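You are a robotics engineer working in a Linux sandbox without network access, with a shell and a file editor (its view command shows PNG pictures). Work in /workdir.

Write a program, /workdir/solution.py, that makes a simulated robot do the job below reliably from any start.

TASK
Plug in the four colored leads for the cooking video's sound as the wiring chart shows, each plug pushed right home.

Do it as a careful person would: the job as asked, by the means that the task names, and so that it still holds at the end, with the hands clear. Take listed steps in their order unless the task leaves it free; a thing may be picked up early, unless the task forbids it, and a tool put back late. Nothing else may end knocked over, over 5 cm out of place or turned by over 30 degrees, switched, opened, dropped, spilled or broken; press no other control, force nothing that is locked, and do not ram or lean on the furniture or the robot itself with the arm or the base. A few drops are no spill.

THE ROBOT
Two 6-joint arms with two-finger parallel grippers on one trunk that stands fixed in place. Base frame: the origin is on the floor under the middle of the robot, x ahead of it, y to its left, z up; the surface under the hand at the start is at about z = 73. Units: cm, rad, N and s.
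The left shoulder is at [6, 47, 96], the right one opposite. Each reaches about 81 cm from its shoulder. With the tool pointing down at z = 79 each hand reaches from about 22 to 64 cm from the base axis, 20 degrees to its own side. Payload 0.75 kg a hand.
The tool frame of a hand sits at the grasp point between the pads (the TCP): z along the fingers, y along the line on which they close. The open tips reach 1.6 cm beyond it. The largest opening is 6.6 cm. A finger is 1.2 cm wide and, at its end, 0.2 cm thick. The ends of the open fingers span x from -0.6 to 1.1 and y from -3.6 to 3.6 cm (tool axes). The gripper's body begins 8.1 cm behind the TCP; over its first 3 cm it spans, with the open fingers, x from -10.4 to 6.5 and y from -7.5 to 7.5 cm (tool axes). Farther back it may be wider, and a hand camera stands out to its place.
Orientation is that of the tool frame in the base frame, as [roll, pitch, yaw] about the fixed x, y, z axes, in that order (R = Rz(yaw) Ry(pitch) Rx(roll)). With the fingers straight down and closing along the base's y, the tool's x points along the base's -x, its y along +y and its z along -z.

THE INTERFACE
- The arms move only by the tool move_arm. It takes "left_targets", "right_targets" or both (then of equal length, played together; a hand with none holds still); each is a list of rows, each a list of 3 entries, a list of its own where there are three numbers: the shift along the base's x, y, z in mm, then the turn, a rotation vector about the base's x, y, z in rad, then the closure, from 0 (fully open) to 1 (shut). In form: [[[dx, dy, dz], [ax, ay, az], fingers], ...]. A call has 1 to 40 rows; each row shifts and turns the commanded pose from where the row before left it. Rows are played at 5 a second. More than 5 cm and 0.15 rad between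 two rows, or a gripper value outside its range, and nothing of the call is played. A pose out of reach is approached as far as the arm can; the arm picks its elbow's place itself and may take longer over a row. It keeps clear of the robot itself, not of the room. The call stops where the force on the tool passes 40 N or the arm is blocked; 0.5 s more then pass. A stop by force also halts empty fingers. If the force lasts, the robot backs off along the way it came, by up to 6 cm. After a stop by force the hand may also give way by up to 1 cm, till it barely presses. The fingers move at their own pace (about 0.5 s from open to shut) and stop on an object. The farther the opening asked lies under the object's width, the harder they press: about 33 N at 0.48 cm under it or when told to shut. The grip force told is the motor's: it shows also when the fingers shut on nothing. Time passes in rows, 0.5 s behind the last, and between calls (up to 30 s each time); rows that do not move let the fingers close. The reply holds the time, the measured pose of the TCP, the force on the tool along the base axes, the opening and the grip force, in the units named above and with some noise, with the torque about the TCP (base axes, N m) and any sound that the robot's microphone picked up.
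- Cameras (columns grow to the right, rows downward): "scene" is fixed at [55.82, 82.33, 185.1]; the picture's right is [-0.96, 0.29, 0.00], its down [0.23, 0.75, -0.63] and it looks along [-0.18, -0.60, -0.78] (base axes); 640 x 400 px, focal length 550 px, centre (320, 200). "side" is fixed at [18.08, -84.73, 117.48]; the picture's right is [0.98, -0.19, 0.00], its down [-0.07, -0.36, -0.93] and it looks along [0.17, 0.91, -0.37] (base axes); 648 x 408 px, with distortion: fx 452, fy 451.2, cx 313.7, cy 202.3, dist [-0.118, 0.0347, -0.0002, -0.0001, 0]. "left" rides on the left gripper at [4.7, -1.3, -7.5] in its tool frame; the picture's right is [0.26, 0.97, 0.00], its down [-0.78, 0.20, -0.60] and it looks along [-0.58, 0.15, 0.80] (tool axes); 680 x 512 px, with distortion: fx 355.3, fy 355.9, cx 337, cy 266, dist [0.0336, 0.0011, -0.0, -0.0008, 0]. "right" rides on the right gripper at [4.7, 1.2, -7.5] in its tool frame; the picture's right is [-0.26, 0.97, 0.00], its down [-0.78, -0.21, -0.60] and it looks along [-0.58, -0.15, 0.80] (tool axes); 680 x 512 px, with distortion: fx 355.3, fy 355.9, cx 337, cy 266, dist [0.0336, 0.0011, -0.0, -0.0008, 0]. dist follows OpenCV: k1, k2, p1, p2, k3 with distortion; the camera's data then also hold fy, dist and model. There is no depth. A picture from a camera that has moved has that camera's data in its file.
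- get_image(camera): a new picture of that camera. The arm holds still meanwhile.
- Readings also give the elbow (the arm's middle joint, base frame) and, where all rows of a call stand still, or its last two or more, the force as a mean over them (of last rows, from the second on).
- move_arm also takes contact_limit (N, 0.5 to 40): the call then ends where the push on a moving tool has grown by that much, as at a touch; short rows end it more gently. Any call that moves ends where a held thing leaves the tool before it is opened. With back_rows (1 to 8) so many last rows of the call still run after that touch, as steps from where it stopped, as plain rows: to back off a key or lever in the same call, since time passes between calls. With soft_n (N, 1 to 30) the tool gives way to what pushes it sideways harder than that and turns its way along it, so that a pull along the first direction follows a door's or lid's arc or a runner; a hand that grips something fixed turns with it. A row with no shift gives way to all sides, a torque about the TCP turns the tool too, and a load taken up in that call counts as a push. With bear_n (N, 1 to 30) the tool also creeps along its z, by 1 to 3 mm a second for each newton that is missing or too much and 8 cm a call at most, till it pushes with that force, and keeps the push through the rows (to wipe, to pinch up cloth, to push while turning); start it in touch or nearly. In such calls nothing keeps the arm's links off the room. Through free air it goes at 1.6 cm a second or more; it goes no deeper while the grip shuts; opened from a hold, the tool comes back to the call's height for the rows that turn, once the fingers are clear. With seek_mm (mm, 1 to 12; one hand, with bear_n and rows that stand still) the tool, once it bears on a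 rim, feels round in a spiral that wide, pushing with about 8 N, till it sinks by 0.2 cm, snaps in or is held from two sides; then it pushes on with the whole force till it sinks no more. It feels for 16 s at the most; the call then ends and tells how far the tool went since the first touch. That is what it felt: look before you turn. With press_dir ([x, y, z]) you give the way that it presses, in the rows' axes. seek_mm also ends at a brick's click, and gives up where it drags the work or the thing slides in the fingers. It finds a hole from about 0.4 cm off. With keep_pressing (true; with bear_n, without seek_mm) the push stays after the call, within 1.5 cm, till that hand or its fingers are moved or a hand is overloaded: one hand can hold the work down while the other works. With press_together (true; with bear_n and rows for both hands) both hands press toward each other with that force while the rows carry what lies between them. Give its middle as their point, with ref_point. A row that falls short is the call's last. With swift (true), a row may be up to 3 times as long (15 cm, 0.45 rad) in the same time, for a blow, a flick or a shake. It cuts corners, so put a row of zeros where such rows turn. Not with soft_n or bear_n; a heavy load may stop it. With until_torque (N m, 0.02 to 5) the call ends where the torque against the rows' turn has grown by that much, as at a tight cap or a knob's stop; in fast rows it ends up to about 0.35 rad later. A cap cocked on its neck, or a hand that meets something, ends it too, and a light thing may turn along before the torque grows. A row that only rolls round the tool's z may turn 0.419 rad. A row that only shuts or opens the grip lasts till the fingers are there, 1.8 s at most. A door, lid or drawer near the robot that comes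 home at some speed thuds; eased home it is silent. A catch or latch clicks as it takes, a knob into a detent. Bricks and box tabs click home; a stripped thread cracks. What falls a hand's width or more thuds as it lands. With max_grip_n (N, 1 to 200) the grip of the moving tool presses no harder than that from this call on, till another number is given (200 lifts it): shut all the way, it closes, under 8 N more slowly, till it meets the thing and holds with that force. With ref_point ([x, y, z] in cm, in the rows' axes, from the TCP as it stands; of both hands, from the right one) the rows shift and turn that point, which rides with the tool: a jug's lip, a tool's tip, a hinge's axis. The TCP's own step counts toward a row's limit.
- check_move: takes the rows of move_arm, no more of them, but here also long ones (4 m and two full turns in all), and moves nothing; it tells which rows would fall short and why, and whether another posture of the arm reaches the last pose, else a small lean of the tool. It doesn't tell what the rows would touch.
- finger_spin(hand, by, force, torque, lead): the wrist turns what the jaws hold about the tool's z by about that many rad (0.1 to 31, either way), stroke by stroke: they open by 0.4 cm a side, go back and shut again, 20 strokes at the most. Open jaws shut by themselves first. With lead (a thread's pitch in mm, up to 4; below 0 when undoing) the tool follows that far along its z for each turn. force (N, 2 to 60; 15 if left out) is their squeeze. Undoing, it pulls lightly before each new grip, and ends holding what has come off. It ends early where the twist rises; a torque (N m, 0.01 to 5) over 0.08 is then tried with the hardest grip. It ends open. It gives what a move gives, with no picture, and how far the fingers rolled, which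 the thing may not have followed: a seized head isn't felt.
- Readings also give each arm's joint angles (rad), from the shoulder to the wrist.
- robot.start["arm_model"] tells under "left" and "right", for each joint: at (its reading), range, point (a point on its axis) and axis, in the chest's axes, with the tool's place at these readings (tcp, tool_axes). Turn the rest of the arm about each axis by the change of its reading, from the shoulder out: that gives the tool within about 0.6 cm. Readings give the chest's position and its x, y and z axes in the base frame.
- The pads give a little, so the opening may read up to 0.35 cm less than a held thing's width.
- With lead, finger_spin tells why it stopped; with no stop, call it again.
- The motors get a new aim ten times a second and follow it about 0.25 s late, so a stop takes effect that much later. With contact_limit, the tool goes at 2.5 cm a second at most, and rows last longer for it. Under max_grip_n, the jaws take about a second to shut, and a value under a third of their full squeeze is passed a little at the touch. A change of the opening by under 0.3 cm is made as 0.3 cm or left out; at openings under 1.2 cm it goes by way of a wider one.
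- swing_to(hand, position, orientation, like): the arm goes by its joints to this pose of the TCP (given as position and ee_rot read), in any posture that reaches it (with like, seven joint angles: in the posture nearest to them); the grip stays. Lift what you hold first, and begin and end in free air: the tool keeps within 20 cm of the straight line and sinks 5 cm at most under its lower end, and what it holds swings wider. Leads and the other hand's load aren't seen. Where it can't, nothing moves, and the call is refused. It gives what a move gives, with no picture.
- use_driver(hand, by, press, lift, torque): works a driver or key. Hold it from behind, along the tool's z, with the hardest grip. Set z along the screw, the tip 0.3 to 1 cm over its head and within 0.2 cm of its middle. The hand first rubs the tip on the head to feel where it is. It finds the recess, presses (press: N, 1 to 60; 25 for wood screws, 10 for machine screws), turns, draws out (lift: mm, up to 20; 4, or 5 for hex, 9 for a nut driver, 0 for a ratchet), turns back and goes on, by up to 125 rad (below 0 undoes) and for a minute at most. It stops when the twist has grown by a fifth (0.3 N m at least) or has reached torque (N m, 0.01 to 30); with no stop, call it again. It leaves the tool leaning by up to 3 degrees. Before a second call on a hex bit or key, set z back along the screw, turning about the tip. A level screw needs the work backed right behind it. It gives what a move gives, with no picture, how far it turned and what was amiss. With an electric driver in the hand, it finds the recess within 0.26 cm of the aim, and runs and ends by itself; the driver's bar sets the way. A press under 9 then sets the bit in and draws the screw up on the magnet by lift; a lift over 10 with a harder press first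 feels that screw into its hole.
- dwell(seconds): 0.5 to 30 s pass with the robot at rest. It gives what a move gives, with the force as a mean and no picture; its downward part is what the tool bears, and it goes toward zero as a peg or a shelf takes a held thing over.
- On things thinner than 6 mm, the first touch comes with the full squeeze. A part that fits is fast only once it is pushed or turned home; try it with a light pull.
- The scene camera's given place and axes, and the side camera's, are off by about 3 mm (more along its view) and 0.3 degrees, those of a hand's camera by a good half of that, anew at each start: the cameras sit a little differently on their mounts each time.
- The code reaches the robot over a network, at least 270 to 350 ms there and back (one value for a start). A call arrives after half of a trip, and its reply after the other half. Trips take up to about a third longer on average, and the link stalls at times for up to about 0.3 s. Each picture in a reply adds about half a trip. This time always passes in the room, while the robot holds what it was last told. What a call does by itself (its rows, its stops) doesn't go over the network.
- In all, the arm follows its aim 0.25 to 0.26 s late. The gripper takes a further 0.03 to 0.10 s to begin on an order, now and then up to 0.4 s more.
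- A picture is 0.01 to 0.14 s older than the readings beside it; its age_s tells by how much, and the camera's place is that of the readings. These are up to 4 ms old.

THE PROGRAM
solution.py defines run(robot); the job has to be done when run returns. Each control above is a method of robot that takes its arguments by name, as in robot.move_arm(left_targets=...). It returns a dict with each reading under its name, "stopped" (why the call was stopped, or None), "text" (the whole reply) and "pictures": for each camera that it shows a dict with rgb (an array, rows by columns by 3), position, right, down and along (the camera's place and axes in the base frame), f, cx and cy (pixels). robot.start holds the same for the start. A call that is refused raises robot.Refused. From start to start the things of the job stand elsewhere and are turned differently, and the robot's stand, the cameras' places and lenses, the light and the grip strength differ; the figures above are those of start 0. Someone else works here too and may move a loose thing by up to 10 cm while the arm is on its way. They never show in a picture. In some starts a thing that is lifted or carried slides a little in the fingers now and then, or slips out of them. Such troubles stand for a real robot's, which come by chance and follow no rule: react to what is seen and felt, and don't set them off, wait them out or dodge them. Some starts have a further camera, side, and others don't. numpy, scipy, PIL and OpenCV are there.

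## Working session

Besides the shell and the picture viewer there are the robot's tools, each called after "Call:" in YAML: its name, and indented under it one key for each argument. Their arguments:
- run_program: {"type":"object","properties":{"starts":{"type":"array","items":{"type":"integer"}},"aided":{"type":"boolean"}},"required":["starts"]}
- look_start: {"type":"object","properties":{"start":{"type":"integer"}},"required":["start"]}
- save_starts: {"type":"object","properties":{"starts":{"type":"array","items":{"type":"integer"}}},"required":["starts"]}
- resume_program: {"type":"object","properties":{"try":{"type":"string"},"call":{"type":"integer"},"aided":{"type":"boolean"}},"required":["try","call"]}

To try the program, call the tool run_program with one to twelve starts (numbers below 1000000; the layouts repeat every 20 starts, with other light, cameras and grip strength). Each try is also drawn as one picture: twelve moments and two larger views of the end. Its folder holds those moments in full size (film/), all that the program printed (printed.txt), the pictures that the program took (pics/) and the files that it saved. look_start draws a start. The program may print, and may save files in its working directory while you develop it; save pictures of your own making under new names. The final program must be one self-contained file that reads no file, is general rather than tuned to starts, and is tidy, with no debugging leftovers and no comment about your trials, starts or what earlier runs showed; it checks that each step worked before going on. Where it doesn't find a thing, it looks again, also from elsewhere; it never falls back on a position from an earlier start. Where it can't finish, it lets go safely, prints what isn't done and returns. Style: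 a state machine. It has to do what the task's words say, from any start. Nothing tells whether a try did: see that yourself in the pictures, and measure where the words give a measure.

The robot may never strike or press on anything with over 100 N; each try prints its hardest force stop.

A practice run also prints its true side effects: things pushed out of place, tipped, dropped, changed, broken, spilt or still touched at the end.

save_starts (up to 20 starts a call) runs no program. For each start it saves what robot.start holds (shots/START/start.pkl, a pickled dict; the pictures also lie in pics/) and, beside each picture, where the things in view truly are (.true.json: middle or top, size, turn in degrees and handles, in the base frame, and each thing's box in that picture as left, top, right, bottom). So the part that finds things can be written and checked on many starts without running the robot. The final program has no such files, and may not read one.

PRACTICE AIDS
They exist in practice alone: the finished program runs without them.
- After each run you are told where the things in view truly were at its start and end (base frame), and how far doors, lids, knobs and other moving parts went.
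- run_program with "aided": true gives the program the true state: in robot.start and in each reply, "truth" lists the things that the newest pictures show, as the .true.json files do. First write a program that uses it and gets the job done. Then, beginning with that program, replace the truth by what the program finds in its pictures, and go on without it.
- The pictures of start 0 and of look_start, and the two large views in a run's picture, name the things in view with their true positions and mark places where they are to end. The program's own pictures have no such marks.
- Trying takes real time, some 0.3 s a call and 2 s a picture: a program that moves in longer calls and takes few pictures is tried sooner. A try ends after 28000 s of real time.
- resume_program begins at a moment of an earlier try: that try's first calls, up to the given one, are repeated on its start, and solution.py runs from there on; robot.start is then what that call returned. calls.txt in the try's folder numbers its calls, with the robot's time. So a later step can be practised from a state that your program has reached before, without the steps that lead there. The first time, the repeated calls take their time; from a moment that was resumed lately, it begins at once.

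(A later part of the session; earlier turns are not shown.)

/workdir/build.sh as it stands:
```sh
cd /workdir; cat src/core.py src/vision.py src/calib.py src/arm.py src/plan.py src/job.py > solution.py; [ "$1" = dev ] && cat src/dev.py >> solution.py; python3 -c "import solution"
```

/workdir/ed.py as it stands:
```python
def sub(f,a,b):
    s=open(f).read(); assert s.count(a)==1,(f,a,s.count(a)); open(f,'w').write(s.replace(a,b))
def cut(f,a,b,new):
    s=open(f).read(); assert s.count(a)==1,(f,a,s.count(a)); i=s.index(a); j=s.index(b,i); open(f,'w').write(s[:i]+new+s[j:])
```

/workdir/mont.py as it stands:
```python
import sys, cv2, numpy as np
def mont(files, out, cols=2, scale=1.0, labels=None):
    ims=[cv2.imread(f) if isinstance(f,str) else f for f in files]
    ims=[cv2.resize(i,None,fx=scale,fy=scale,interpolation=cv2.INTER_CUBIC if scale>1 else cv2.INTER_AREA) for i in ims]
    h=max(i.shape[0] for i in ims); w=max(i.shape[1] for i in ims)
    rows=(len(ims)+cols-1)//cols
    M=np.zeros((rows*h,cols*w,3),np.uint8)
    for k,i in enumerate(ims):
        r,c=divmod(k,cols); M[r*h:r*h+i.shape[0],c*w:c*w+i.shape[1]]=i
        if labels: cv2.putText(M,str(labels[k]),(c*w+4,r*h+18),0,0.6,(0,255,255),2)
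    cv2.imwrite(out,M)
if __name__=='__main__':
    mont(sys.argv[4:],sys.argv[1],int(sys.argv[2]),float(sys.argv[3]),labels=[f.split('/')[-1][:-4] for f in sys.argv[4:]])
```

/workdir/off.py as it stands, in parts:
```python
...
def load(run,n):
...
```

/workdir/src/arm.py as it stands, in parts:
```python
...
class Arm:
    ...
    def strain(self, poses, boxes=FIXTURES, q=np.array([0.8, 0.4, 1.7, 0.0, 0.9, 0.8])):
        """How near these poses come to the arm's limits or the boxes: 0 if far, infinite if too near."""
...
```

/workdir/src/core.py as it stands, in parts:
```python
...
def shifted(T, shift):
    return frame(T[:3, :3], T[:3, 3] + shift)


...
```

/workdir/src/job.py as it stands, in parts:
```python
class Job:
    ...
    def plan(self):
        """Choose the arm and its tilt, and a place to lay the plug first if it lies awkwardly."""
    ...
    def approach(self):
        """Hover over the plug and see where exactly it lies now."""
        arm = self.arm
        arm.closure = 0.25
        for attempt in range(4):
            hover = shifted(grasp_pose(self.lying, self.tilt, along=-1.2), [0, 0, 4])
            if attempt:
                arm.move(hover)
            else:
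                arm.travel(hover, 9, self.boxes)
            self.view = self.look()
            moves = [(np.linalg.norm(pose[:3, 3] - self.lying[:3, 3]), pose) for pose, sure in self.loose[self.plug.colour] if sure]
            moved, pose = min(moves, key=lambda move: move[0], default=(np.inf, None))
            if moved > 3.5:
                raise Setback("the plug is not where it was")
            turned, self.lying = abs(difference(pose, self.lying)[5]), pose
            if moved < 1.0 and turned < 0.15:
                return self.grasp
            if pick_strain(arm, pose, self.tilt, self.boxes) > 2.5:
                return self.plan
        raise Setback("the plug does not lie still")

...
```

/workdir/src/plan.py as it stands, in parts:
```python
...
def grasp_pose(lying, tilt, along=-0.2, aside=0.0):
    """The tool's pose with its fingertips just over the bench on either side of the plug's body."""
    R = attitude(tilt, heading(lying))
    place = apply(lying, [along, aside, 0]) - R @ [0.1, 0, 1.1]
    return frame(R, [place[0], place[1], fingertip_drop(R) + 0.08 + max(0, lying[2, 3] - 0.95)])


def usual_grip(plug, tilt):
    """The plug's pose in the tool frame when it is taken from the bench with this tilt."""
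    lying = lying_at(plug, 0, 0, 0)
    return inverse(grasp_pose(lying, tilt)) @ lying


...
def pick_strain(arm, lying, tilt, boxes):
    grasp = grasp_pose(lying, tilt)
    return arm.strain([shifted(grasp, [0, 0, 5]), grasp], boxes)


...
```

View /workdir/v/a.png

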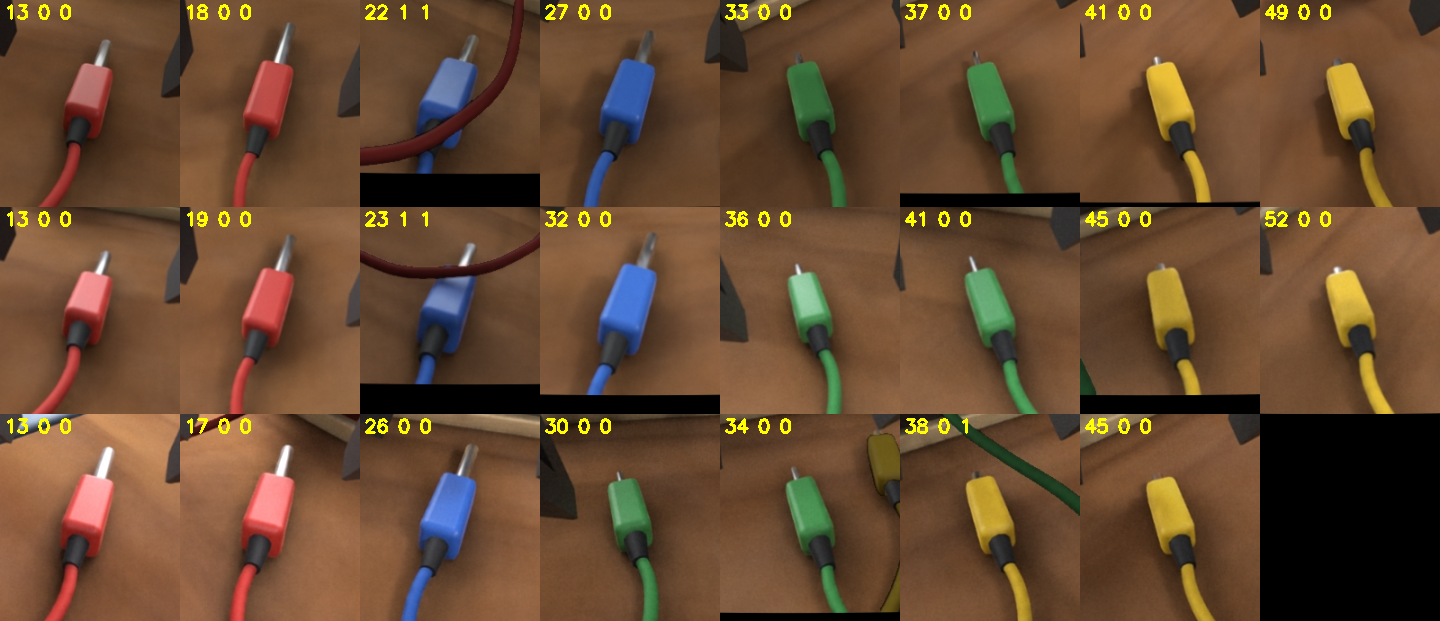

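```bash
cd /workdir && python3 - <<'E'
from off import *
ims=[cv2.rotate(load(r,n).rgb[...,::-1],cv2.ROTATE_180) for r,n in (('011_start4',21),('011_start4',22),('011_start4',41),('011_start4',43),('015_start0',23),('015_start0',24))]
mont(ims,'v/a.png',3,0.65,['']*6)
E
```

```text
(no output)
```

View /workdir/v/a.png

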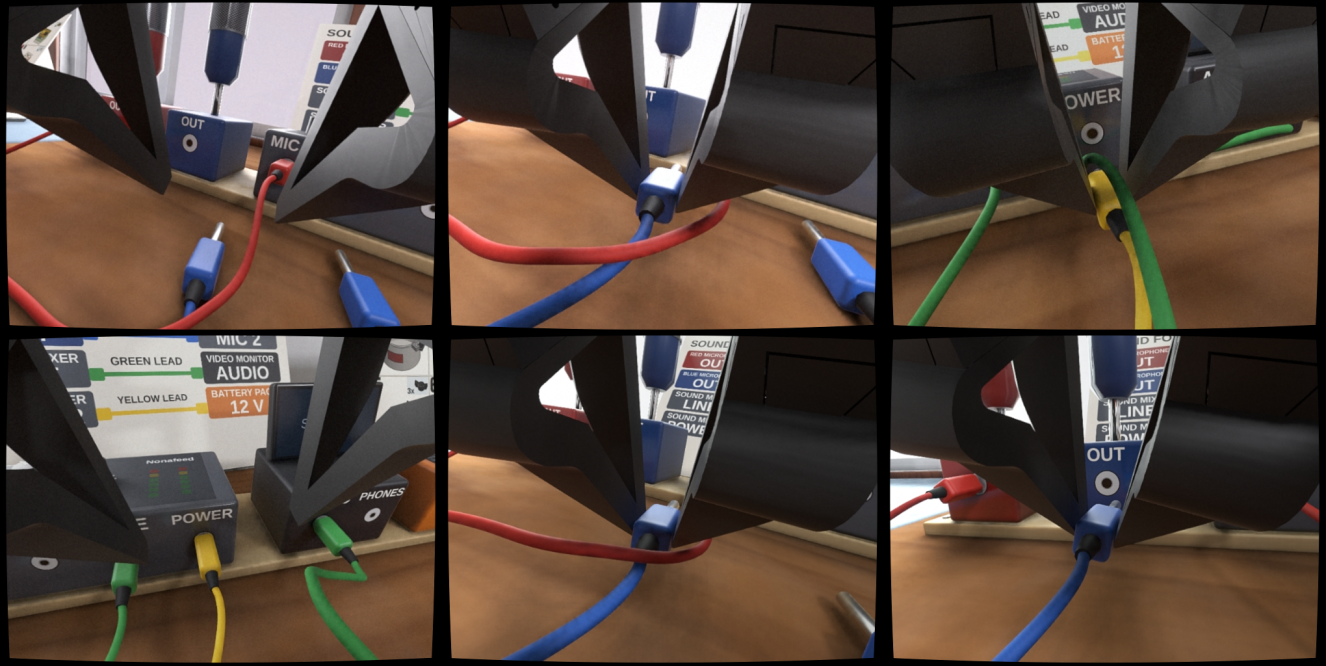

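```bash
cd /workdir && python3 - <<'E'
from ed import *
sub('src/job.py','''hover = shifted(grasp_pose(self.lying, self.tilt, along=-1.2), [0, 0, 4])''','''hover = hover_pose(self.lying, self.tilt)''')
sub('src/plan.py','''def usual_grip''','''def hover_pose(lying, tilt):
    return shifted(grasp_pose(lying, tilt, along=-0.7 - 0.06 * tilt), [0, 0, 4.5])


def usual_grip''')
sub('src/plan.py','''    grasp = grasp_pose(lying, tilt)
    return arm.strain([shifted(grasp, [0, 0, 5]), grasp], boxes)''','''    return arm.strain([hover_pose(lying, tilt), grasp_pose(lying, tilt)], boxes)''')
E
sh build.sh dev; cat > lg.sh <<'E'
# short log of runs
for r in "$@"; do for d in runs/$r*; do echo "== $d"; cut -c1-230 $d/log.txt | grep -v 'grip True' | grep -v 'align roll' | awk '!/short/ || !/ -?0\.0[0-9]? share/'; done; done
E
```

```text
(no output)
```

Call:
run_program:
  starts: [6,9]

```text
start 6: the program ran to its end; ended at 719 s after 395 calls; force stops 11, the hardest at 40 N; side effects: none; picture: runs/016_start6/film.png
truly, at the start (base frame, cm): red lead middle [28.2, 24.8, 73.3]; red plug middle [40.7, 27.1, 73.7], turned -98.0 degrees; red plug middle [39.6, 19.2, 73.7], turned -98.0 degrees; blue lead middle [27.8, 4.0, 73.3]; blue plug middle [38.0, 10.4, 73.7], turned -74.0 degrees; blue plug middle [40.9, 3.0, 73.7], turned -79.0 degrees; green lead middle [33.8, -13.6, 73.3]; green plug middle [40.5, -4.3, 73.6], turned -57.0 degrees; green plug middle [45.6, -10.3, 73.6], turned -55.0 degrees; yellow lead middle [32.5, -28.3, 73.3]; yellow plug middle [44.1, -26.1, 73.6], turned -101.0 degrees; yellow plug middle [42.9, -34.0, 73.6], turned -99.0 degrees; first mixer knob middle [57.0, 7.8, 81.4], turned to 0.0 degrees (shut 0.0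, open 270.0); second mixer knob middle [57.0, 3.9, 81.4], turned to 0.0 degrees (shut 0.0, open 270.0); mixer phones knob middle [57.1, -0.1, 81.4], turned to 0.0 degrees (shut 0.0, open 270.0); mixer line knob middle [57.1, -4.1, 81.4], turned to 0.0 degrees (shut 0.0, open 270.0)
truly, at the end (base frame, cm): red lead middle [40.6, 19.0, 74.5]; red plug middle [52.2, 30.0, 77.6], turned -90.0 degrees; red plug middle [52.3, 9.0, 77.6], turned -90.0 degrees; blue lead middle [40.2, 11.5, 75.0]; blue plug middle [52.1, 19.0, 77.6], turned -90.0 degrees; blue plug middle [52.3, 4.0, 77.6], turned -90.0 degrees; green lead middle [42.4, -7.6, 75.5]; green plug middle [51.5, -6.0, 77.6], turned -90.0 degrees; green plug middle [51.5, -20.3, 77.6], turned -91.0 degrees; yellow lead middle [40.7, -22.0, 75.1]; yellow plug middle [51.3, -11.0, 77.6], turned -90.0 degrees; yellow plug middle [51.3, -34.7, 77.6], turned -89.0 degrees; bean jar middle [30.6, -52.5, 78.2], turned -107.0 degrees; bean jar middle [30.6, -61.5, 78.2], turned -90.0 degrees; bean jar middle [30.6, -70.5, 78.2], turned -73.0 degrees; vented sprouter lid middle [47.8, 61.2, 74.5], turned 1.0 degrees
truly, parts that move: first mixer knob turns from 0 (shut) to 270 (open) degrees: 0 at the start, 0 to 0 on the way, 0 at the end; second mixer knob turns from 0 (shut) to 270 (open) degrees: 0 at the start, 0 to 0 on the way, 0 at the end; mixer phones knob turns from 0 (shut) to 270 (open) degrees: 0 at the start, 0 to 0 on the way, 0 at the end; mixer line knob turns from 0 (shut) to 270 (open) degrees: 0 at the start, 0 to 0 on the way, 0 at the end
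[16] regrip red microphone OUT
[17] regrip red microphone OUT
[22] regrip mixer MIC 1
[27] regrip blue microphone OUT

start 9: the program ran to its end; ended at 660 s after 364 calls; force stops 13, the hardest at 45 N; side effects: none; picture: runs/016_start9/film.png
truly, at the start (base frame, cm): red lead middle [30.5, 23.8, 73.3]; red plug middle [43.0, 26.4, 73.7], turned -97.0 degrees; red plug middle [42.0, 18.4, 73.7], turned -97.0 degrees; blue lead middle [34.5, 2.3, 73.4]; blue plug middle [46.7, 6.3, 73.7], turned -90.0 degrees; blue plug middle [46.7, -1.8, 73.8], turned -92.0 degrees; green lead middle [34.4, -6.2, 73.3]; green plug middle [46.3, -6.3, 73.6], turned -110.0 degrees; green plug middle [43.8, -13.9, 73.6], turned -108.0 degrees; yellow lead middle [34.7, -33.7, 73.3]; yellow plug middle [42.1, -24.6, 73.6], turned -59.0 degrees; yellow plug middle [46.3, -31.5, 73.6], turned -59.0 degrees; first mixer knob middle [57.0, 7.8, 81.4], turned to 0.0 degrees (shut 0.0, open 270.0); second mixer knob middle [57.0, 3.8, 81.4], turned to 0.0 degrees (shut 0.0, open 270.0); mixer phones knob middle [57.0, -0.1, 81.4], turned to 0.0 degrees (shut 0.0, open 270.0); mixer line knob middle [57.0, -4.1, 81.4], turned to 0.0 degrees (shut 0.0, open 270.0)
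truly, at the end (base frame, cm): red lead middle [40.6, 19.9, 74.7]; red plug middle [52.3, 30.0, 77.6], turned -90.0 degrees; red plug middle [52.3, 9.0, 77.6], turned -90.0 degrees; blue lead middle [40.2, 11.7, 74.8]; blue plug middle [52.1, 19.0, 77.6], turned -90.0 degrees; blue plug middle [52.3, 4.0, 77.6], turned -90.0 degrees; green lead middle [40.4, -13.5, 74.9]; green plug middle [51.5, -6.0, 77.6], turned -90.0 degrees; green plug middle [51.5, -20.3, 77.6], turned -90.0 degrees; yellow lead middle [40.7, -22.7, 74.9]; yellow plug middle [51.3, -11.0, 77.6], turned -90.0 degrees; yellow plug middle [51.3, -34.7, 77.6], turned -90.0 degrees; bean jar middle [30.6, -52.5, 78.2], turned -107.0 degrees; bean jar middle [30.6, -61.5, 78.2], turned -90.0 degrees; bean jar middle [30.6, -70.5, 78.2], turned -73.0 degrees; vented sprouter lid middle [47.8, 61.2, 74.5], turned 1.0 degrees
truly, parts that move: first mixer knob turns from 0 (shut) to 270 (open) degrees: 0 at the start, 0 to 0 on the way, 0 at the end; second mixer knob turns from 0 (shut) to 270 (open) degrees: 0 at the start, 0 to 0 on the way, 0 at the end; mixer phones knob turns from 0 (shut) to 270 (open) degrees: 0 at the start, 0 to 0 on the way, 0 at the end; mixer line knob turns from 0 (shut) to 270 (open) degrees: 0 at the start, 0 to 0 on the way, 0 at the end
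[24] regrip blue microphone OUT
[25] regrip blue microphone OUT
[31] regrip mixer MIC 2
```

```bash
cd /workdir && cat lg.sh && ls && wc -l src/*.py && sh lg.sh 016 | cut -c1-260 | head -150
```

```text
# short log of runs
for r in "$@"; do for d in runs/$r*; do echo "== $d"; cut -c1-230 $d/log.txt | grep -v 'grip True' | grep -v 'align roll' | awk '!/short/ || !/ -?0\.0[0-9]? share/'; done; done
a1.py
a2.py
a3.py
a4.py
a5.py
a6.py
a7.py
ba.py
build.sh
colstat.py
dv.py
ed.py
f1.py
f2.py
g2.py
g3.py
g4.py
g5.py
geo.py
kin.py
lg.sh
log.txt
mont.py
off.py
ov.py
pics
plugs0.pkl
ringdet.py
rings0.pkl
runs
rv.py
sfm.py
shots
solution.py
src
start0
t1.py
t2.py
t3.py
t4.py
t5.py
t6.py
t7.py
true0.pkl
v
  217 src/arm.py
  140 src/calib.py
   92 src/core.py
   82 src/dev.py
   22 src/exp.py
  395 src/job.py
   82 src/plan.py
  223 src/vision.py
 1253 total
== runs/016_start6
[12 c27 t49] red microphone OUT left tilt 35 at [-13.   18.3   0.7] -7 
[15 c47 t83]    seek from [-0.16  0.06  0.05] to [ 1.53 -0.21 -0.29] calls 1
[15 c58 t101]    stop stopped in row 2 (left hand): the force on the tool passed its limit at 40 N (the readings are from 
[15 c59 t103]    push 6:1.28(15,0.6) 10:1.26(19,0.6) 14:1.01(11,0.4) 18:0.88(19,0.3) 22:0.79(21,0.1) 26:0.76(24,0.1) 30:0.74(26,0.1) 34:0.71(32,0.3) 38:0.69(31,0.2) 42:0.68(39,0.2) 46:0.67(0,0.3) to [ 2.4  -0.12 -0.22]
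[16 c63 t108]    short red microphone OUT 0.91 share 0.92
[16 c63 t108] !! regrip red microphone OUT
[16 c80 t136]    stop stopped in row 4 (left hand): the force on the tool passed its limit at 40 N (the readings are from 
[16 c81 t138]    push 6:0.87(14,0.4) 10:0.82(12,0.2) 14:0.79(16,0.3) 18:0.65(15,0.5) 22:0.62(18,0.3) 26:0.61(24,0.3) 30:0.55(22,0.2) 34:0.53(31,0.1) 38:0.41(31,0.4) 42:0.34(37,0.7) 46:0.28(2,0.6) to [ 2.73  0.13 -0.05]
[17 c85 t142]    short red microphone OUT 0.36 share 0.92
[17 c85 t142] !! regrip red microphone OUT
[17 c97 t163]    push 6:0.31(11,0.3) 10:0.31(13,0.3) 14:0.29(14,0.3) 18:0.20(16,0.3) 22:-0.00(18,0.2)* to [ 3.02 -0.09  0.2 ]
[18 c101 t167] mixer MIC 1 left tilt 35 at [-14.   10.3   0.8] -10 
[21 c122 t221]    stop stopped in row 1 (left hand): the force on the tool changed by as much as was asked; the commanded p
[21 c122 t221]    seek from [-0.23  0.06  0.03] to [ 2.11  0.11 -0.49] calls 2
[21 c131 t236]    stop stopped in row 2 (left hand): the force on the tool passed its limit at 40 N (the readings are from 
[21 c132 t238]    stop stopped in row 8 (left hand): the force on the tool passed its limit at 40 N (the readings are from 
[21 c133 t241]    stop stopped in row 8 (left hand): the force on the tool passed its limit at 40 N (the readings are from 
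[21 c134 t242]    push 6:0.81(6,1.3) 10:0.81(9,0.6) 14:0.79(13,0.2) 18:0.78(16,0.6) 22:0.77(20,0.5) 26:0.75(26,0.4) 30:0.74(35,0.3) 34:0.72(38,0.5) 38:0.73(2,0.5) 42:0.72(2,0.4) 46:0.71(2,0.4) to [ 2.28  0.09 -0.11]
[22 c138 t247]    short mixer MIC 1 0.93 share 0.90
[22 c138 t247] !! regrip mixer MIC 1
[22 c152 t270]    stop stopped in row 3 (left hand): the force on the tool passed its limit at 40 N (the readings are from 
[22 c153 t272]    push 6:0.95(7,0.3) 10:0.96(10,0.4) 14:0.95(15,0.4) 18:0.95(18,0.2) 22:0.70(18,0.5) 26:0.56(27,0.3) 30:0.26(29,0.2) 34:-0.02(2,0.4)* to [ 3.03  0.06 -0.03]
[23 c157 t276] blue microphone OUT left tilt 41 at [-15.7   1.2   0.7] 14 
[24 c159 t280]    way in (1, np.True_)
[26 c181 t318]    seek from [-0.34  0.01 -0.09] to [ 2.    0.07 -0.23] calls 1
[26 c191 t334]    stop stopped in row 3 (left hand): the force on the tool passed its limit at 40 N (the readings are from 
[26 c192 t337]    stop stopped in row 8 (left hand): the force on the tool passed its limit at 40 N (the readings are from 
[26 c193 t338]    push 6:0.91(15,0.7) 10:0.91(21,0.4) 14:0.90(20,0.3) 18:0.87(22,0.7) 22:0.63(19,0.4) 26:0.59(25,0.4) 30:0.52(28,0.2) 34:0.49(32,0.2) 38:0.42(35,0.2) 42:0.41(1,0.4) 46:0.38(1,0.9) to [ 2.64  0.07 -0.09]
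[27 c197 t343]    short blue microphone OUT 0.56 share 0.89
[27 c197 t343] !! regrip blue microphone OUT
[27 c215 t374]    push 6:0.57(5,0.4) 10:0.56(7,0.4) 14:0.56(10,0.4) 18:0.56(12,0.5) 22:0.53(15,0.4) 26:0.49(20,0.3) 30:0.46(22,0.3) 34:0.44(29,0.3) 38:0.41(30,0.4) 42:0.35(36,0.3) 46:0.11(35,0.3) to [2.9  0.12 0.03]
[28 c219 t379]    short blue microphone OUT 0.15 share 0.86
[28 c219 t379] mixer MIC 2 left tilt 29 at [-13.   -6.1   0.8] 11 
[32 c245 t425]    seek from [-0.1  -0.    0.05] to [ 1.21 -0.06 -0.12] calls 1
[32 c253 t439]    stop stopped in row 2 (left hand): the force on the tool passed its limit at 40 N (the readings are from 
[32 c254 t441]    stop stopped in row 8 (left hand): the force on the tool passed its limit at 40 N (the readings are from 
[32 c255 t444]    stop stopped in row 8 (left hand): the force on the tool passed its limit at 40 N (the readings are from 
[32 c256 t446]    push 6:1.14(7,0.8) 10:1.08(12,0.6) 14:1.05(17,0.5) 18:1.00(21,0.2) 22:0.92(27,0.2) 26:0.87(38,0.3) 30:0.50(35,0.4) 34:0.15(7,0.6) 38:0.04(4,0.3) 42:-0.24(2,0.9)* to [ 3.24 -0.02  0.03]
[33 c261 t456] mixer LINE right tilt 22 at [-12.4 -13.5   0.7] 34 
[36 c280 t492]    seek from [-0.33  0.04  0.01] to [ 1.24  0.08 -0.31] calls 1
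[36 c285 t502]    push 6:0.12(6,1.2) 10:0.10(8,0.7) 14:0.09(11,0.1) 18:-0.23(19,0.6)* to [ 1.56 -0.   -0.14]
[37 c289 t507] monitor AUDIO right tilt 22 at [ -7.2 -19.4   0.7] 35 
[40 c309 t552]    seek from [-0.26 -0.    0.06] to [ 1.52  0.03 -0.24] calls 1
[40 c312 t558]    push 6:-0.19(14,0.8)* 10:-0.19(13,0.6)* to [ 1.55  0.02 -0.25]
[41 c316 t563] mixer POWER right tilt 35 at [ -8.6 -35.1   0.7] -11 
[44 c340 t612]    seek from [-0.2  -0.06  0.04] to [ 0.97  0.02 -0.01] calls 1
[44 c343 t617]    push 6:-0.01(10,0.8)* 10:-0.04(18,0.4)* to [0.99 0.   0.04]
[45 c347 t622] battery 12 V right tilt 35 at [ -9.8 -43.1   0.7] -8 
[49 c369 t663]    seek from [-0.3  -0.03 -0.08] to [ 0.98 -0.03 -0.05] calls 1
[49 c372 t669]    push 6:-0.11(23,1.0)* 10:-0.13(26,0.9)* to [ 1.12 -0.05 -0.08]
[53 c383 t690]    short blue microphone OUT 0.17 share 0.90
[58 c395 t718] end dict_values([2, 1, 1, 0, 0, 0, 0, 0])
== runs/016_start9
[12 c27 t48] red microphone OUT left tilt 41 at [-10.7  17.5   0.8] -8 
[15 c52 t86]    seek from [-0.2   0.03 -0.06] to [ 1.93  0.11 -0.1 ] calls 1
[15 c61 t101]    stop stopped in row 3 (left hand): the force on the tool passed its limit at 40 N (the readings are from 
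[15 c62 t103]    push 6:1.03(20,1.0) 10:0.98(23,0.9) 14:0.85(26,0.6) 18:0.75(29,0.3) 22:0.49(20,0.6) 26:0.30(31,0.1) 30:0.12(34,0.1) 34:-0.07(40,0.3) 38:-0.22(1,0.6)* to [ 3.23  0.18 -0.07]
[16 c66 t109] mixer MIC 1 left tilt 35 at [-11.7   9.5   1. ] -7 
[19 c85 t144]    seek from [-0.21 -0.03  0.09] to [ 2.14 -0.08 -0.15] calls 1
[19 c92 t156]    stop stopped in row 3 (left hand): the force on the tool passed its limit at 40 N (the readings are from 
[19 c93 t159]    stop stopped in row 8 (left hand): the force on the tool passed its limit at 40 N (the readings are from 
[19 c94 t161]    stop stopped in row 8 (left hand): the force on the tool passed its limit at 40 N (the readings are from 
[19 c95 t163]    push 6:0.82(7,1.1) 10:0.80(11,0.7) 14:0.79(18,0.1) 18:0.31(14,0.7) 22:0.25(28,0.7) 26:0.17(28,0.2) 30:0.19(1,0.1) 34:0.12(1,0.4) 38:-0.05(2,0.6)* to [ 3.05 -0.03 -0.04]
[20 c99 t167] blue microphone OUT left tilt 41 at [-7.  -2.7  0.8] -1 
[23 c119 t204]    seek from [-0.36 -0.04  0.02] to [ 1.87  0.01 -0.19] calls 1
[23 c129 t220]    stop stopped in row 3 (left hand): the force on the tool passed its limit at 40 N (the readings are from 
[23 c130 t223]    stop stopped in row 8 (left hand): the force on the tool passed its limit at 40 N (the readings are from 
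[23 c131 t224]    push 6:1.09(21,0.6) 10:1.08(21,0.6) 14:1.03(20,0.5) 18:1.02(22,1.0) 22:0.93(19,0.5) 26:0.86(24,0.2) 30:0.60(24,0.2) 34:0.55(33,0.2) 38:0.53(39,0.4) 42:0.60(1,0.4) 46:0.58(0,0.5) to [ 2.44  0.02 -0.05]
[24 c135 t230]    short blue microphone OUT 0.61 share 0.91
[24 c135 t230] !! regrip blue microphone OUT
[24 c151 t256]    stop stopped in row 3 (left hand): the force on the tool passed its limit at 40 N (the readings are from 
[24 c152 t258]    stop stopped in row 8 (left hand): the force on the tool passed its limit at 40 N (the readings are from 
[24 c153 t260]    push 6:0.56(12,0.8) 10:0.54(15,0.3) 14:0.52(15,0.2) 18:0.46(19,0.2) 22:0.42(22,0.2) 26:0.39(27,0.2) 30:0.28(27,0.2) 34:0.26(31,0.2) 38:0.11(31,0.3) 42:0.17(1,0.3) 46:0.16(3,0.9) to [ 2.84 -0.06  0.  ]
[25 c157 t266]    short blue microphone OUT 0.23 share 0.92
[25 c157 t266] !! regrip blue microphone OUT
[25 c175 t296]    push 6:0.27(1,0.4) 10:0.26(5,0.4) 14:0.25(8,0.4) 18:0.25(11,0.2) 22:0.24(15,0.4) 26:0.23(17,0.1) 30:0.21(21,0.2) 34:0.19(22,0.3) 38:0.18(26,0.3) 42:0.16(30,0.4) 46:0.05(33,0.4) to [ 2.9  -0.17  0.02]
[26 c179 t302] mixer MIC 2 left tilt 35 at [ -7.  -10.8   0.8] -2 
[30 c201 t341]    seek from [-0.27  0.02 -0.06] to [ 1.73 -0.04 -0.13] calls 1
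[30 c208 t354]    stop stopped in row 3 (left hand): the force on the tool passed its limit at 40 N (the readings are from 
[30 c209 t356]    stop stopped in row 8 (left hand): the force on the tool passed its limit at 40 N (the readings are from 
[30 c210 t358]    stop stopped in row 8 (left hand): the force on the tool passed its limit at 41 N (the readings are from 
[30 c211 t361]    stop stopped in row 8 (left hand): the force on the tool passed its limit at 44 N (the readings are from 
[30 c212 t363]    stop stopped in row 8 (left hand): the force on the tool passed its limit at 45 N (the readings are from 
[30 c213 t365]    push 6:1.24(7,0.6) 10:1.22(9,0.4) 14:1.21(12,0.2) 18:1.18(18,0.2) 22:0.97(20,0.2) 26:0.87(25,0.2) 30:0.96(3,0.2) 34:0.95(2,0.2) 38:0.94(1,0.2) 42:0.93(2,0.3) 46:0.92(2,0.3) to [ 2.06 -0.04 -0.01]
[31 c217 t369]    short mixer MIC 2 0.91 share 0.91
[31 c217 t369] !! regrip mixer MIC 2
[31 c230 t392]    push 6:0.88(11,0.3) 10:0.86(13,0.2) 14:0.85(17,0.2) 18:0.81(22,0.3) 22:0.47(25,0.2) 26:-0.14(30,0.3)* to [3.1  0.07 0.04]
[32 c235 t403] mixer LINE right tilt 29 at [ -6.7 -15.2   0.8] -21 
[35 c255 t438]    seek from [-0.21 -0.04  0.  ] to [ 0.96  0.03 -0.19] calls 1
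[35 c260 t449]    push 6:0.41(18,1.2) 10:0.29(12,0.8) 14:0.23(16,0.3) 18:-0.13(15,0.5)* to [ 1.51  0.02 -0.2 ]
[36 c264 t454] monitor AUDIO right tilt 29 at [ -9.2 -22.8   0.8] -18 
[39 c283 t496]    seek from [-0.19 -0.08 -0.03] to [ 1.48  0.03 -0.1 ] calls 1
[39 c286 t502]    push 6:-0.10(16,0.7)* 10:-0.13(19,0.4)* to [ 1.51 -0.01 -0.14]
[40 c290 t508] mixer POWER right tilt 15 at [-10.6 -33.6   0.7] 31 
[43 c310 t544]    seek from [-0.22 -0.01 -0.06] to [ 1.01  0.02 -0.02] calls 1
[43 c313 t550]    push 6:-0.04(8,0.6)* 10:-0.05(11,0.3)* to [ 1.03 -0.   -0.05]
[44 c317 t556] battery 12 V right tilt 15 at [ -6.4 -40.4   0.7] 31 
[48 c338 t605]    seek from [-0.14  0.03 -0.07] to [ 1.    0.03 -0.04] calls 1
[48 c341 t611]    push 6:-0.06(16,0.7)* 10:-0.07(19,0.7)* to [ 1.05  0.   -0.08]
[52 c352 t631]    short blue microphone OUT 0.1 share 0.92
[57 c364 t660] end dict_values([0, 0, 2, 1, 0, 0, 0, 0])
```

```bash
cd /workdir && cat src/core.py src/arm.py
```

```text
import numpy as np
import cv2

# The bench frame: origin on the bench top under the mixer's MIC 1 socket, x into the
# sockets, y to the left along their row, z up.  Lengths in cm.
SOCKET_Z = 4.7
SOCKETS = {  # name: (y, diameter of the metal ring, colour of the housing)
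    "red microphone OUT": (20.9, 1.75, "red"),
    "blue microphone OUT": (9.98, 1.75, "blue"),
    "mixer MIC 1": (0.0, 1.75, "grey"),
    "mixer MIC 2": (-5.0, 1.75, "grey"),
    "mixer PHONES": (-10.0, 1.37, "grey"),
    "mixer LINE": (-15.0, 1.37, "grey"),
    "mixer POWER": (-20.0, 1.37, "grey"),
    "monitor AUDIO": (-29.29, 1.37, "grey"),
    "monitor PHONES": (-34.08, 1.37, "grey"),
    "battery 12 V": (-43.65, 1.37, "orange"),
}
WIRING = {
    "red": ("red microphone OUT", "mixer MIC 1"),
    "blue": ("blue microphone OUT", "mixer MIC 2"),
    "green": ("mixer LINE", "monitor AUDIO"),
    "yellow": ("mixer POWER", "battery 12 V"),
}
RINGS = np.array([[0.0, y, SOCKET_Z] for y, _, _ in SOCKETS.values()])
RING_WIDTHS = np.array([width for _, width, _ in SOCKETS.values()])
HOUSINGS = [colour for _, _, colour in SOCKETS.values()]
WOOD = np.array([0.35, -0.38], np.float32)  # log(red / green) and log(blue / green) of the bench top
WIDEST = 6.6
TILTS = (8, 15, 22, 29, 35, 41)  # degrees by which the fingers may lean toward the pin of the plug they hold
JOINTS = [0, 1, 3, 4, 5, 6]
PLAY = np.array([4.5, 12.5, 6.5, 1.2, 0.6, 3.5]) * 1e-3  # rad by which friction lets each joint trail its aim
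STIFFNESS = np.array([77.0, 185.0, 260.0, 51.0, 70.0, 20.0])  # N m per rad
MOST_LEAD = 0.11  # rad by which the waist may be aimed ahead before the arm counts as blocked


def rot(vector):
    return cv2.Rodrigues(np.asarray(vector, float))[0]


def rotvec(R):
    return cv2.Rodrigues(np.ascontiguousarray(R))[0].ravel()


def frame(R=np.eye(3), p=(0, 0, 0)):
    T = np.eye(4)
    T[:3, :3], T[:3, 3] = R, p
    return T


def inverse(T):
    return frame(T[:3, :3].T, -T[:3, :3].T @ T[:3, 3])


def apply(T, points):
    return np.asarray(points, float) @ T[:3, :3].T + T[:3, 3]


def shifted(T, shift):
    return frame(T[:3, :3], T[:3, 3] + shift)


def turn_about(point, vector):
    R = rot(vector)
    return frame(R, point - R @ point)


def difference(A, B):
    """Shift and turn that lead from pose A to pose B."""
    return np.r_[B[:3, 3] - A[:3, 3], rotvec(B[:3, :3] @ A[:3, :3].T)]


def attitude(tilt, yaw=0.0, roll=0.0):
    """Fingers down, leaning forward by tilt; rolled about the heading, which is yaw (degrees)."""
    tilt, yaw, roll = np.radians([tilt, yaw, roll])
    return rot([0, 0, yaw]) @ rot([roll, 0, 0]) @ rot([0, -tilt, 0]) @ np.diag([-1.0, 1.0, -1.0])


def camera_pose(picture):
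    axes = np.array([picture["right"], picture["down"], picture["along"]], float).T
    return frame(rot(rotvec(axes)), picture["position"])


def corners(xs, ys, zs):
    return np.array([(x, y, z) for x in xs for y in ys for z in zs], float)


def finger(side, gap):
    """Corners of one finger in the tool frame."""
    inner = gap / 2
    return np.r_[corners((-0.6, 1.1), (inner, inner + 0.3), (1.6,)),
                 corners((-2.2, 2.7), (inner, inner + 2.2), (-5.0,))] * [1, side, 1]


def lattice(*spans, step=1.5):
    return corners(*[np.linspace(low, high, int(np.ceil((high - low) / step)) + 1) for low, high in spans])


FINGERS = np.concatenate([finger(side, 3.0)[:4] * (1 - t) + finger(side, 3.0)[4:] * t
                          for side in (1, -1) for t in np.linspace(0, 1, 6)])
HAND = np.r_[lattice((-2.2, 2.7), (-3.8, 3.8), (-8, -5.5)),  # finger roots
             lattice((-2.5, 2.7), (-7.5, 7.5), (-11, -8.1)),  # rail
             lattice((-9.9, -3), (-2.4, 2.4), (-14, -9.4)),  # bracket
             lattice((-10.8, -10.8), (-2.4, 2.4), (-12, -11.2)),
             lattice((3.5, 6.5), (-2.5, 2.5), (-9.5, -7)),  # camera
             lattice((-3, 3), (-3, 3), (-20, -11), step=3)]  # wrist
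FIXTURES = np.array([
    [(0, -47, 0), (10, 24.2, 7.7)],  # housings
    [(-1.2, -48, 0), (10, 25, 1.5)],  # board
    [(3.2, -14.2, 0), (5.5, 0, 9.3)],  # knobs
    [(1.5, 19.2, 0), (4.8, 22.6, 19.2)],  # red microphone
    [(1.5, 8.3, 0), (4.8, 11.7, 19.2)],  # blue microphone
    [(4.5, -37, 0), (8, -26.5, 14.2)],  # monitor's screen
    [(11, -90, 0), (30, 30, 35)],  # charts
    [(-25.2, -90, 0), (-19, -58.5, 10.6)],  # jars
    [(-14, -90, 0), (6, -64, 9)],  # rack
])


def clearance(points, boxes):
    outside = np.maximum(boxes[:, None, 0] - points, points - boxes[:, None, 1])
    return np.min(np.linalg.norm(np.maximum(outside, 0), axis=2) + np.minimum(outside.max(2), 0))


def between(start, goals, step, turn=0.1):
    """Poses along straight lines from start through the goals."""
    poses = []
    for goal in goals:
        d = difference(start, goal)
        n = int(max(1, np.ceil(np.linalg.norm(d[:3]) / step), np.ceil(np.linalg.norm(d[3:]) / turn)))
        poses += [frame(rot(k * d[3:]) @ start[:3, :3], start[:3, 3] + k * d[:3]) for k in np.arange(1, n + 1) / n]
        start = goal
    return poses


class Setback(Exception):
    """A step did not work out."""


class Arm:
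    """One arm, commanded by true poses of its tool in the bench frame."""

    def __init__(self, robot, name, calibration):
        self.robot, self.name, self.calibration = robot, name, calibration
        self.side = 1 if name == "left" else -1
        self.slot = slice(6, 24) if name == "left" else slice(24, 42)
        start, model = robot.start, robot.start["arm_model"][name]
        chest = frame(np.array(start["chest axes"]).T, np.round(start["chest position"], 1))
        self.axes = np.array(model["axis"])[JOINTS] @ chest[:3, :3].T
        self.axes /= np.linalg.norm(self.axes, axis=1, keepdims=True)
        self.points = apply(chest, np.array(model["point"])[JOINTS])
        self.home = chest @ frame(rot(rotvec(np.array(model["tool_axes"]).T)), model["tcp"])
        self.at = np.array(model["at"])[JOINTS]
        self.range = np.array(model["range"])[JOINTS]
        self.shoulder = self.points[1]
        self.slack = np.zeros(6)  # by how much friction holds each joint behind its aim
        self.bias = np.zeros(6)  # the shift and turn by which the tool was last off its aim beyond that
        self.closure = 0.0
        self.snapped = False
        self.centre = 0.0  # where the fingers meet, along the tool's y
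        self.read(start)
        self.aim = self.reading
        self.mount = inverse(self.reading) @ camera_pose(start["pictures"][name])

    def forward(self, q, base=np.eye(4)):
        T, axes, points = base, [], []
        for axis, point, angle in zip(self.axes, self.points, q - self.at):
            axes.append(T[:3, :3] @ axis)
            points.append(apply(T, point))
            T = T @ turn_about(point, axis * angle)
        return T @ self.home, np.array(axes), np.array(points)

    def solve(self, goal, q, base=np.eye(4), rounds=20, damping=0.02):
        """Joint angles near q for this pose, and what is left of the way (cm)."""
        scale = np.array([1, 1, 1, 15, 15, 15.0])
        for _ in range(rounds):
            T, axes, points = self.forward(q, base)
            error = difference(T, goal) * scale
            if np.linalg.norm(error) < 0.003:
                break
            J = np.r_[np.cross(axes, T[:3, 3] - points).T, axes.T] * scale[:, None]
            step = np.linalg.solve(J.T @ J + damping * np.eye(6), J.T @ error)
            q = np.clip(q + step * min(1, 0.4 / (np.abs(step).max() + 1e-9)), *self.range.T)
        return q, np.linalg.norm(error)

    def joints_for(self, goal, q):
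        """Joint readings at which the tool truly has this pose in the bench frame."""
        offsets = self.calibration.x[self.slot][6:12]
        q, miss = self.solve(goal, q + offsets, self.calibration.base(self))
        return q - offsets, miss

    def strain(self, poses, boxes=FIXTURES, q=np.array([0.8, 0.4, 1.7, 0.0, 0.9, 0.8])):
        """How near these poses come to the arm's limits or the boxes: 0 if far, infinite if too near."""
        rooms = [min(clearance(apply(pose, HAND), boxes), clearance(apply(pose, FINGERS), boxes) + 1.2) for pose in poses]
        if min(rooms) < 0.7:
            return np.inf
        worst = 0.0
        for pose, room in zip(poses, rooms):
            q, miss = self.joints_for(pose, q)
            margins = np.array([(room - 0.7) / 1.5, (q[2] - 0.5) / 0.5, (q[4] - 0.2) / 0.3,
                                (np.minimum(q - self.range[:, 0], self.range[:, 1] - q).min() - 0.08) / 0.3])
            if miss > 0.05 or margins.min() < 0:
                return np.inf
            worst = max(worst, np.sum(np.maximum(1 - margins, 0) ** 2))
        return worst

    def read(self, reply):
        roll, pitch, yaw = reply[self.name + "_ee_rot"]
        self.reading = frame(rot([0, 0, yaw]) @ rot([0, pitch, 0]) @ rot([roll, 0, 0]), reply[self.name + "_position"])
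        self.q = self.solve(self.reading, np.array(reply[self.name + "_joint angles"])[JOINTS], rounds=2, damping=20)[0]
        self.gap = reply[self.name + "_finger_gap"]

    @property
    def pose(self):
        return self.calibration.poses(self, self.q)[0]

    def aim_for(self, q):
        """The pose to command for these joint aims: the arm sags the more, the farther it reaches."""
        T = self.forward(q)[0]
        outward = T[:2, 3] - self.shoulder[:2]
        reach = np.linalg.norm(outward)
        sag = np.r_[outward * 0.02 * (1 - 20 / reach), 0.042 * (reach - 35)]
        return frame(rot(self.bias[3:]) @ T[:3, :3], T[:3, 3] + sag + self.bias[:3])

    def play(self, aims, rest, **options):
        """Lead the commanded pose through these aims, then keep it for so many rows."""
        aims = between(self.aim, aims, 4.5, 0.14)
        aims += (aims or [self.aim])[-1:] * rest
        for first in range(0, len(aims), 40):
            rows = []
            for aim in aims[first:first + 40]:
                d, self.aim = difference(self.aim, aim).round(12), aim
                rows.append([list(d[:3] * 10), list(d[3:]), self.closure])
            reply = self.robot.move_arm(**{self.name + "_targets": rows}, **options)
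            self.read(reply)
            self.snapped |= "snap" in str(reply.get("heard"))
            if reply["stopped"]:
                self.aim = self.reading
                break
        return reply["stopped"]

    def move(self, *goals, step=3.0):
        """Straight through the given poses; each joint is aimed ahead by its friction play."""
        path = [self.q]
        for pose in between(self.pose, goals, step):
            path.append(self.joints_for(pose, path[-1])[0])
        slack, aims = self.slack, []
        for before, after in zip(path, path[1:]):
            slack = np.where(np.abs(after - before) > 4e-4, PLAY * np.sign(after - before), slack)
            aims.append(self.aim_for(after + slack))
        stopped = self.play(aims, 1)
        if stopped or np.linalg.norm(difference(self.pose, goals[-1])[:3]) > 2:
            raise Setback(stopped or "the arm did not get to its goal")
        self.slack = np.where(np.abs(self.q - path[0]) > 0.002, slack, np.clip(path[-1] + slack - self.q, -PLAY, PLAY))
        self.bias = self.bias + difference(self.aim_for(self.q + self.slack), self.aim)

    def seek(self, radius):
        """Feel for a hole ahead, and end with a touch so that the commanded pose is known again."""
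        ahead = self.calibration.base(self)[0, :3]
        stopped = self.play([], 5, bear_n=9, seek_mm=radius, press_dir=list(ahead))
        for _ in range(3):
            stopped = stopped or self.play([shifted(self.aim, 1.5 * ahead)], 0, contact_limit=1.5)

    def press(self, q, force, point):
        """Aim the soft joints past q so that they push along x at the point with this force (N)."""
        _, axes, points = self.forward(self.q + self.calibration.x[self.slot][6:12], self.calibration.base(self))
        give = np.cross(axes, point - points) / 100 / STIFFNESS[:, None]
        excess = give[0, 0] * force - np.clip(give[0, 0] * force, -MOST_LEAD, MOST_LEAD)
        aim = self.aim_for(q + self.slack + give @ [force, -excess / give[0, 1], 0])
        return self.play(between(self.aim, [aim], 1.5, 0.05), 3)

    def relax(self):
        self.press(self.q, 0, self.pose[:3, 3])

    def settle(self, goal, tolerance, tries=4):
        for _ in range(tries):
            d = difference(self.pose, goal)
            if np.linalg.norm(d[:3]) < tolerance and np.linalg.norm(d[3:]) < 0.015:
                break
            self.move(goal)

    def travel(self, goal, height, boxes=FIXTURES):
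        """To the goal by way of at least this height, with a detour where the straight way is tight."""
        start, routes = self.pose, []
        for rise, back in [(0, 0), (0, 3), (4, 0), (4, 4), (0, 7), (10, 0), (10, 7), (16, 10)]:
            ups = [shifted(end, [0, 0, max(0, height + rise - end[2, 3])]) for end in (start, goal)]
            route = [ups[0], shifted(ups[0], [-back * (start[0, 3] > -14), 0, 0]),
                     shifted(ups[1], [-back * (goal[0, 3] > -14), 0, 0]), ups[1], goal]
            poses = [pose for pose in between(start, route, 3, 0.2) if np.abs(difference(start, pose)[:3]).max() > 1.5]
            strain = self.strain(poses + [goal], boxes, self.q)
            routes.append((strain + 0.03 * (rise + back), route))
            if strain < self.strain([goal], boxes) + 0.4:
                break
        strain, route = min(routes, key=lambda r: r[0])
        if strain == np.inf:
            raise Setback("there is no free way to the goal")
        self.move(*[pose for before, pose in zip([start] + route, route) if pose is goal or not np.allclose(before, pose)])

    def open_to(self, gap):
        self.closure = float(np.clip(1 - gap / WIDEST, 0, 1))
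        self.play([], 1)

    def look(self):
        picture = self.robot.get_image(camera=self.name)["pictures"][self.name]
        view = View(picture, self.mount, self.gap)
        view.q = self.solve(camera_pose(picture) @ inverse(self.mount), self.q, rounds=3, damping=20)[0]
        view.tool, view.pose, _ = self.calibration.poses(self, view.q)
        view.sockets = self.calibration.observe(self, view)
        return view
```

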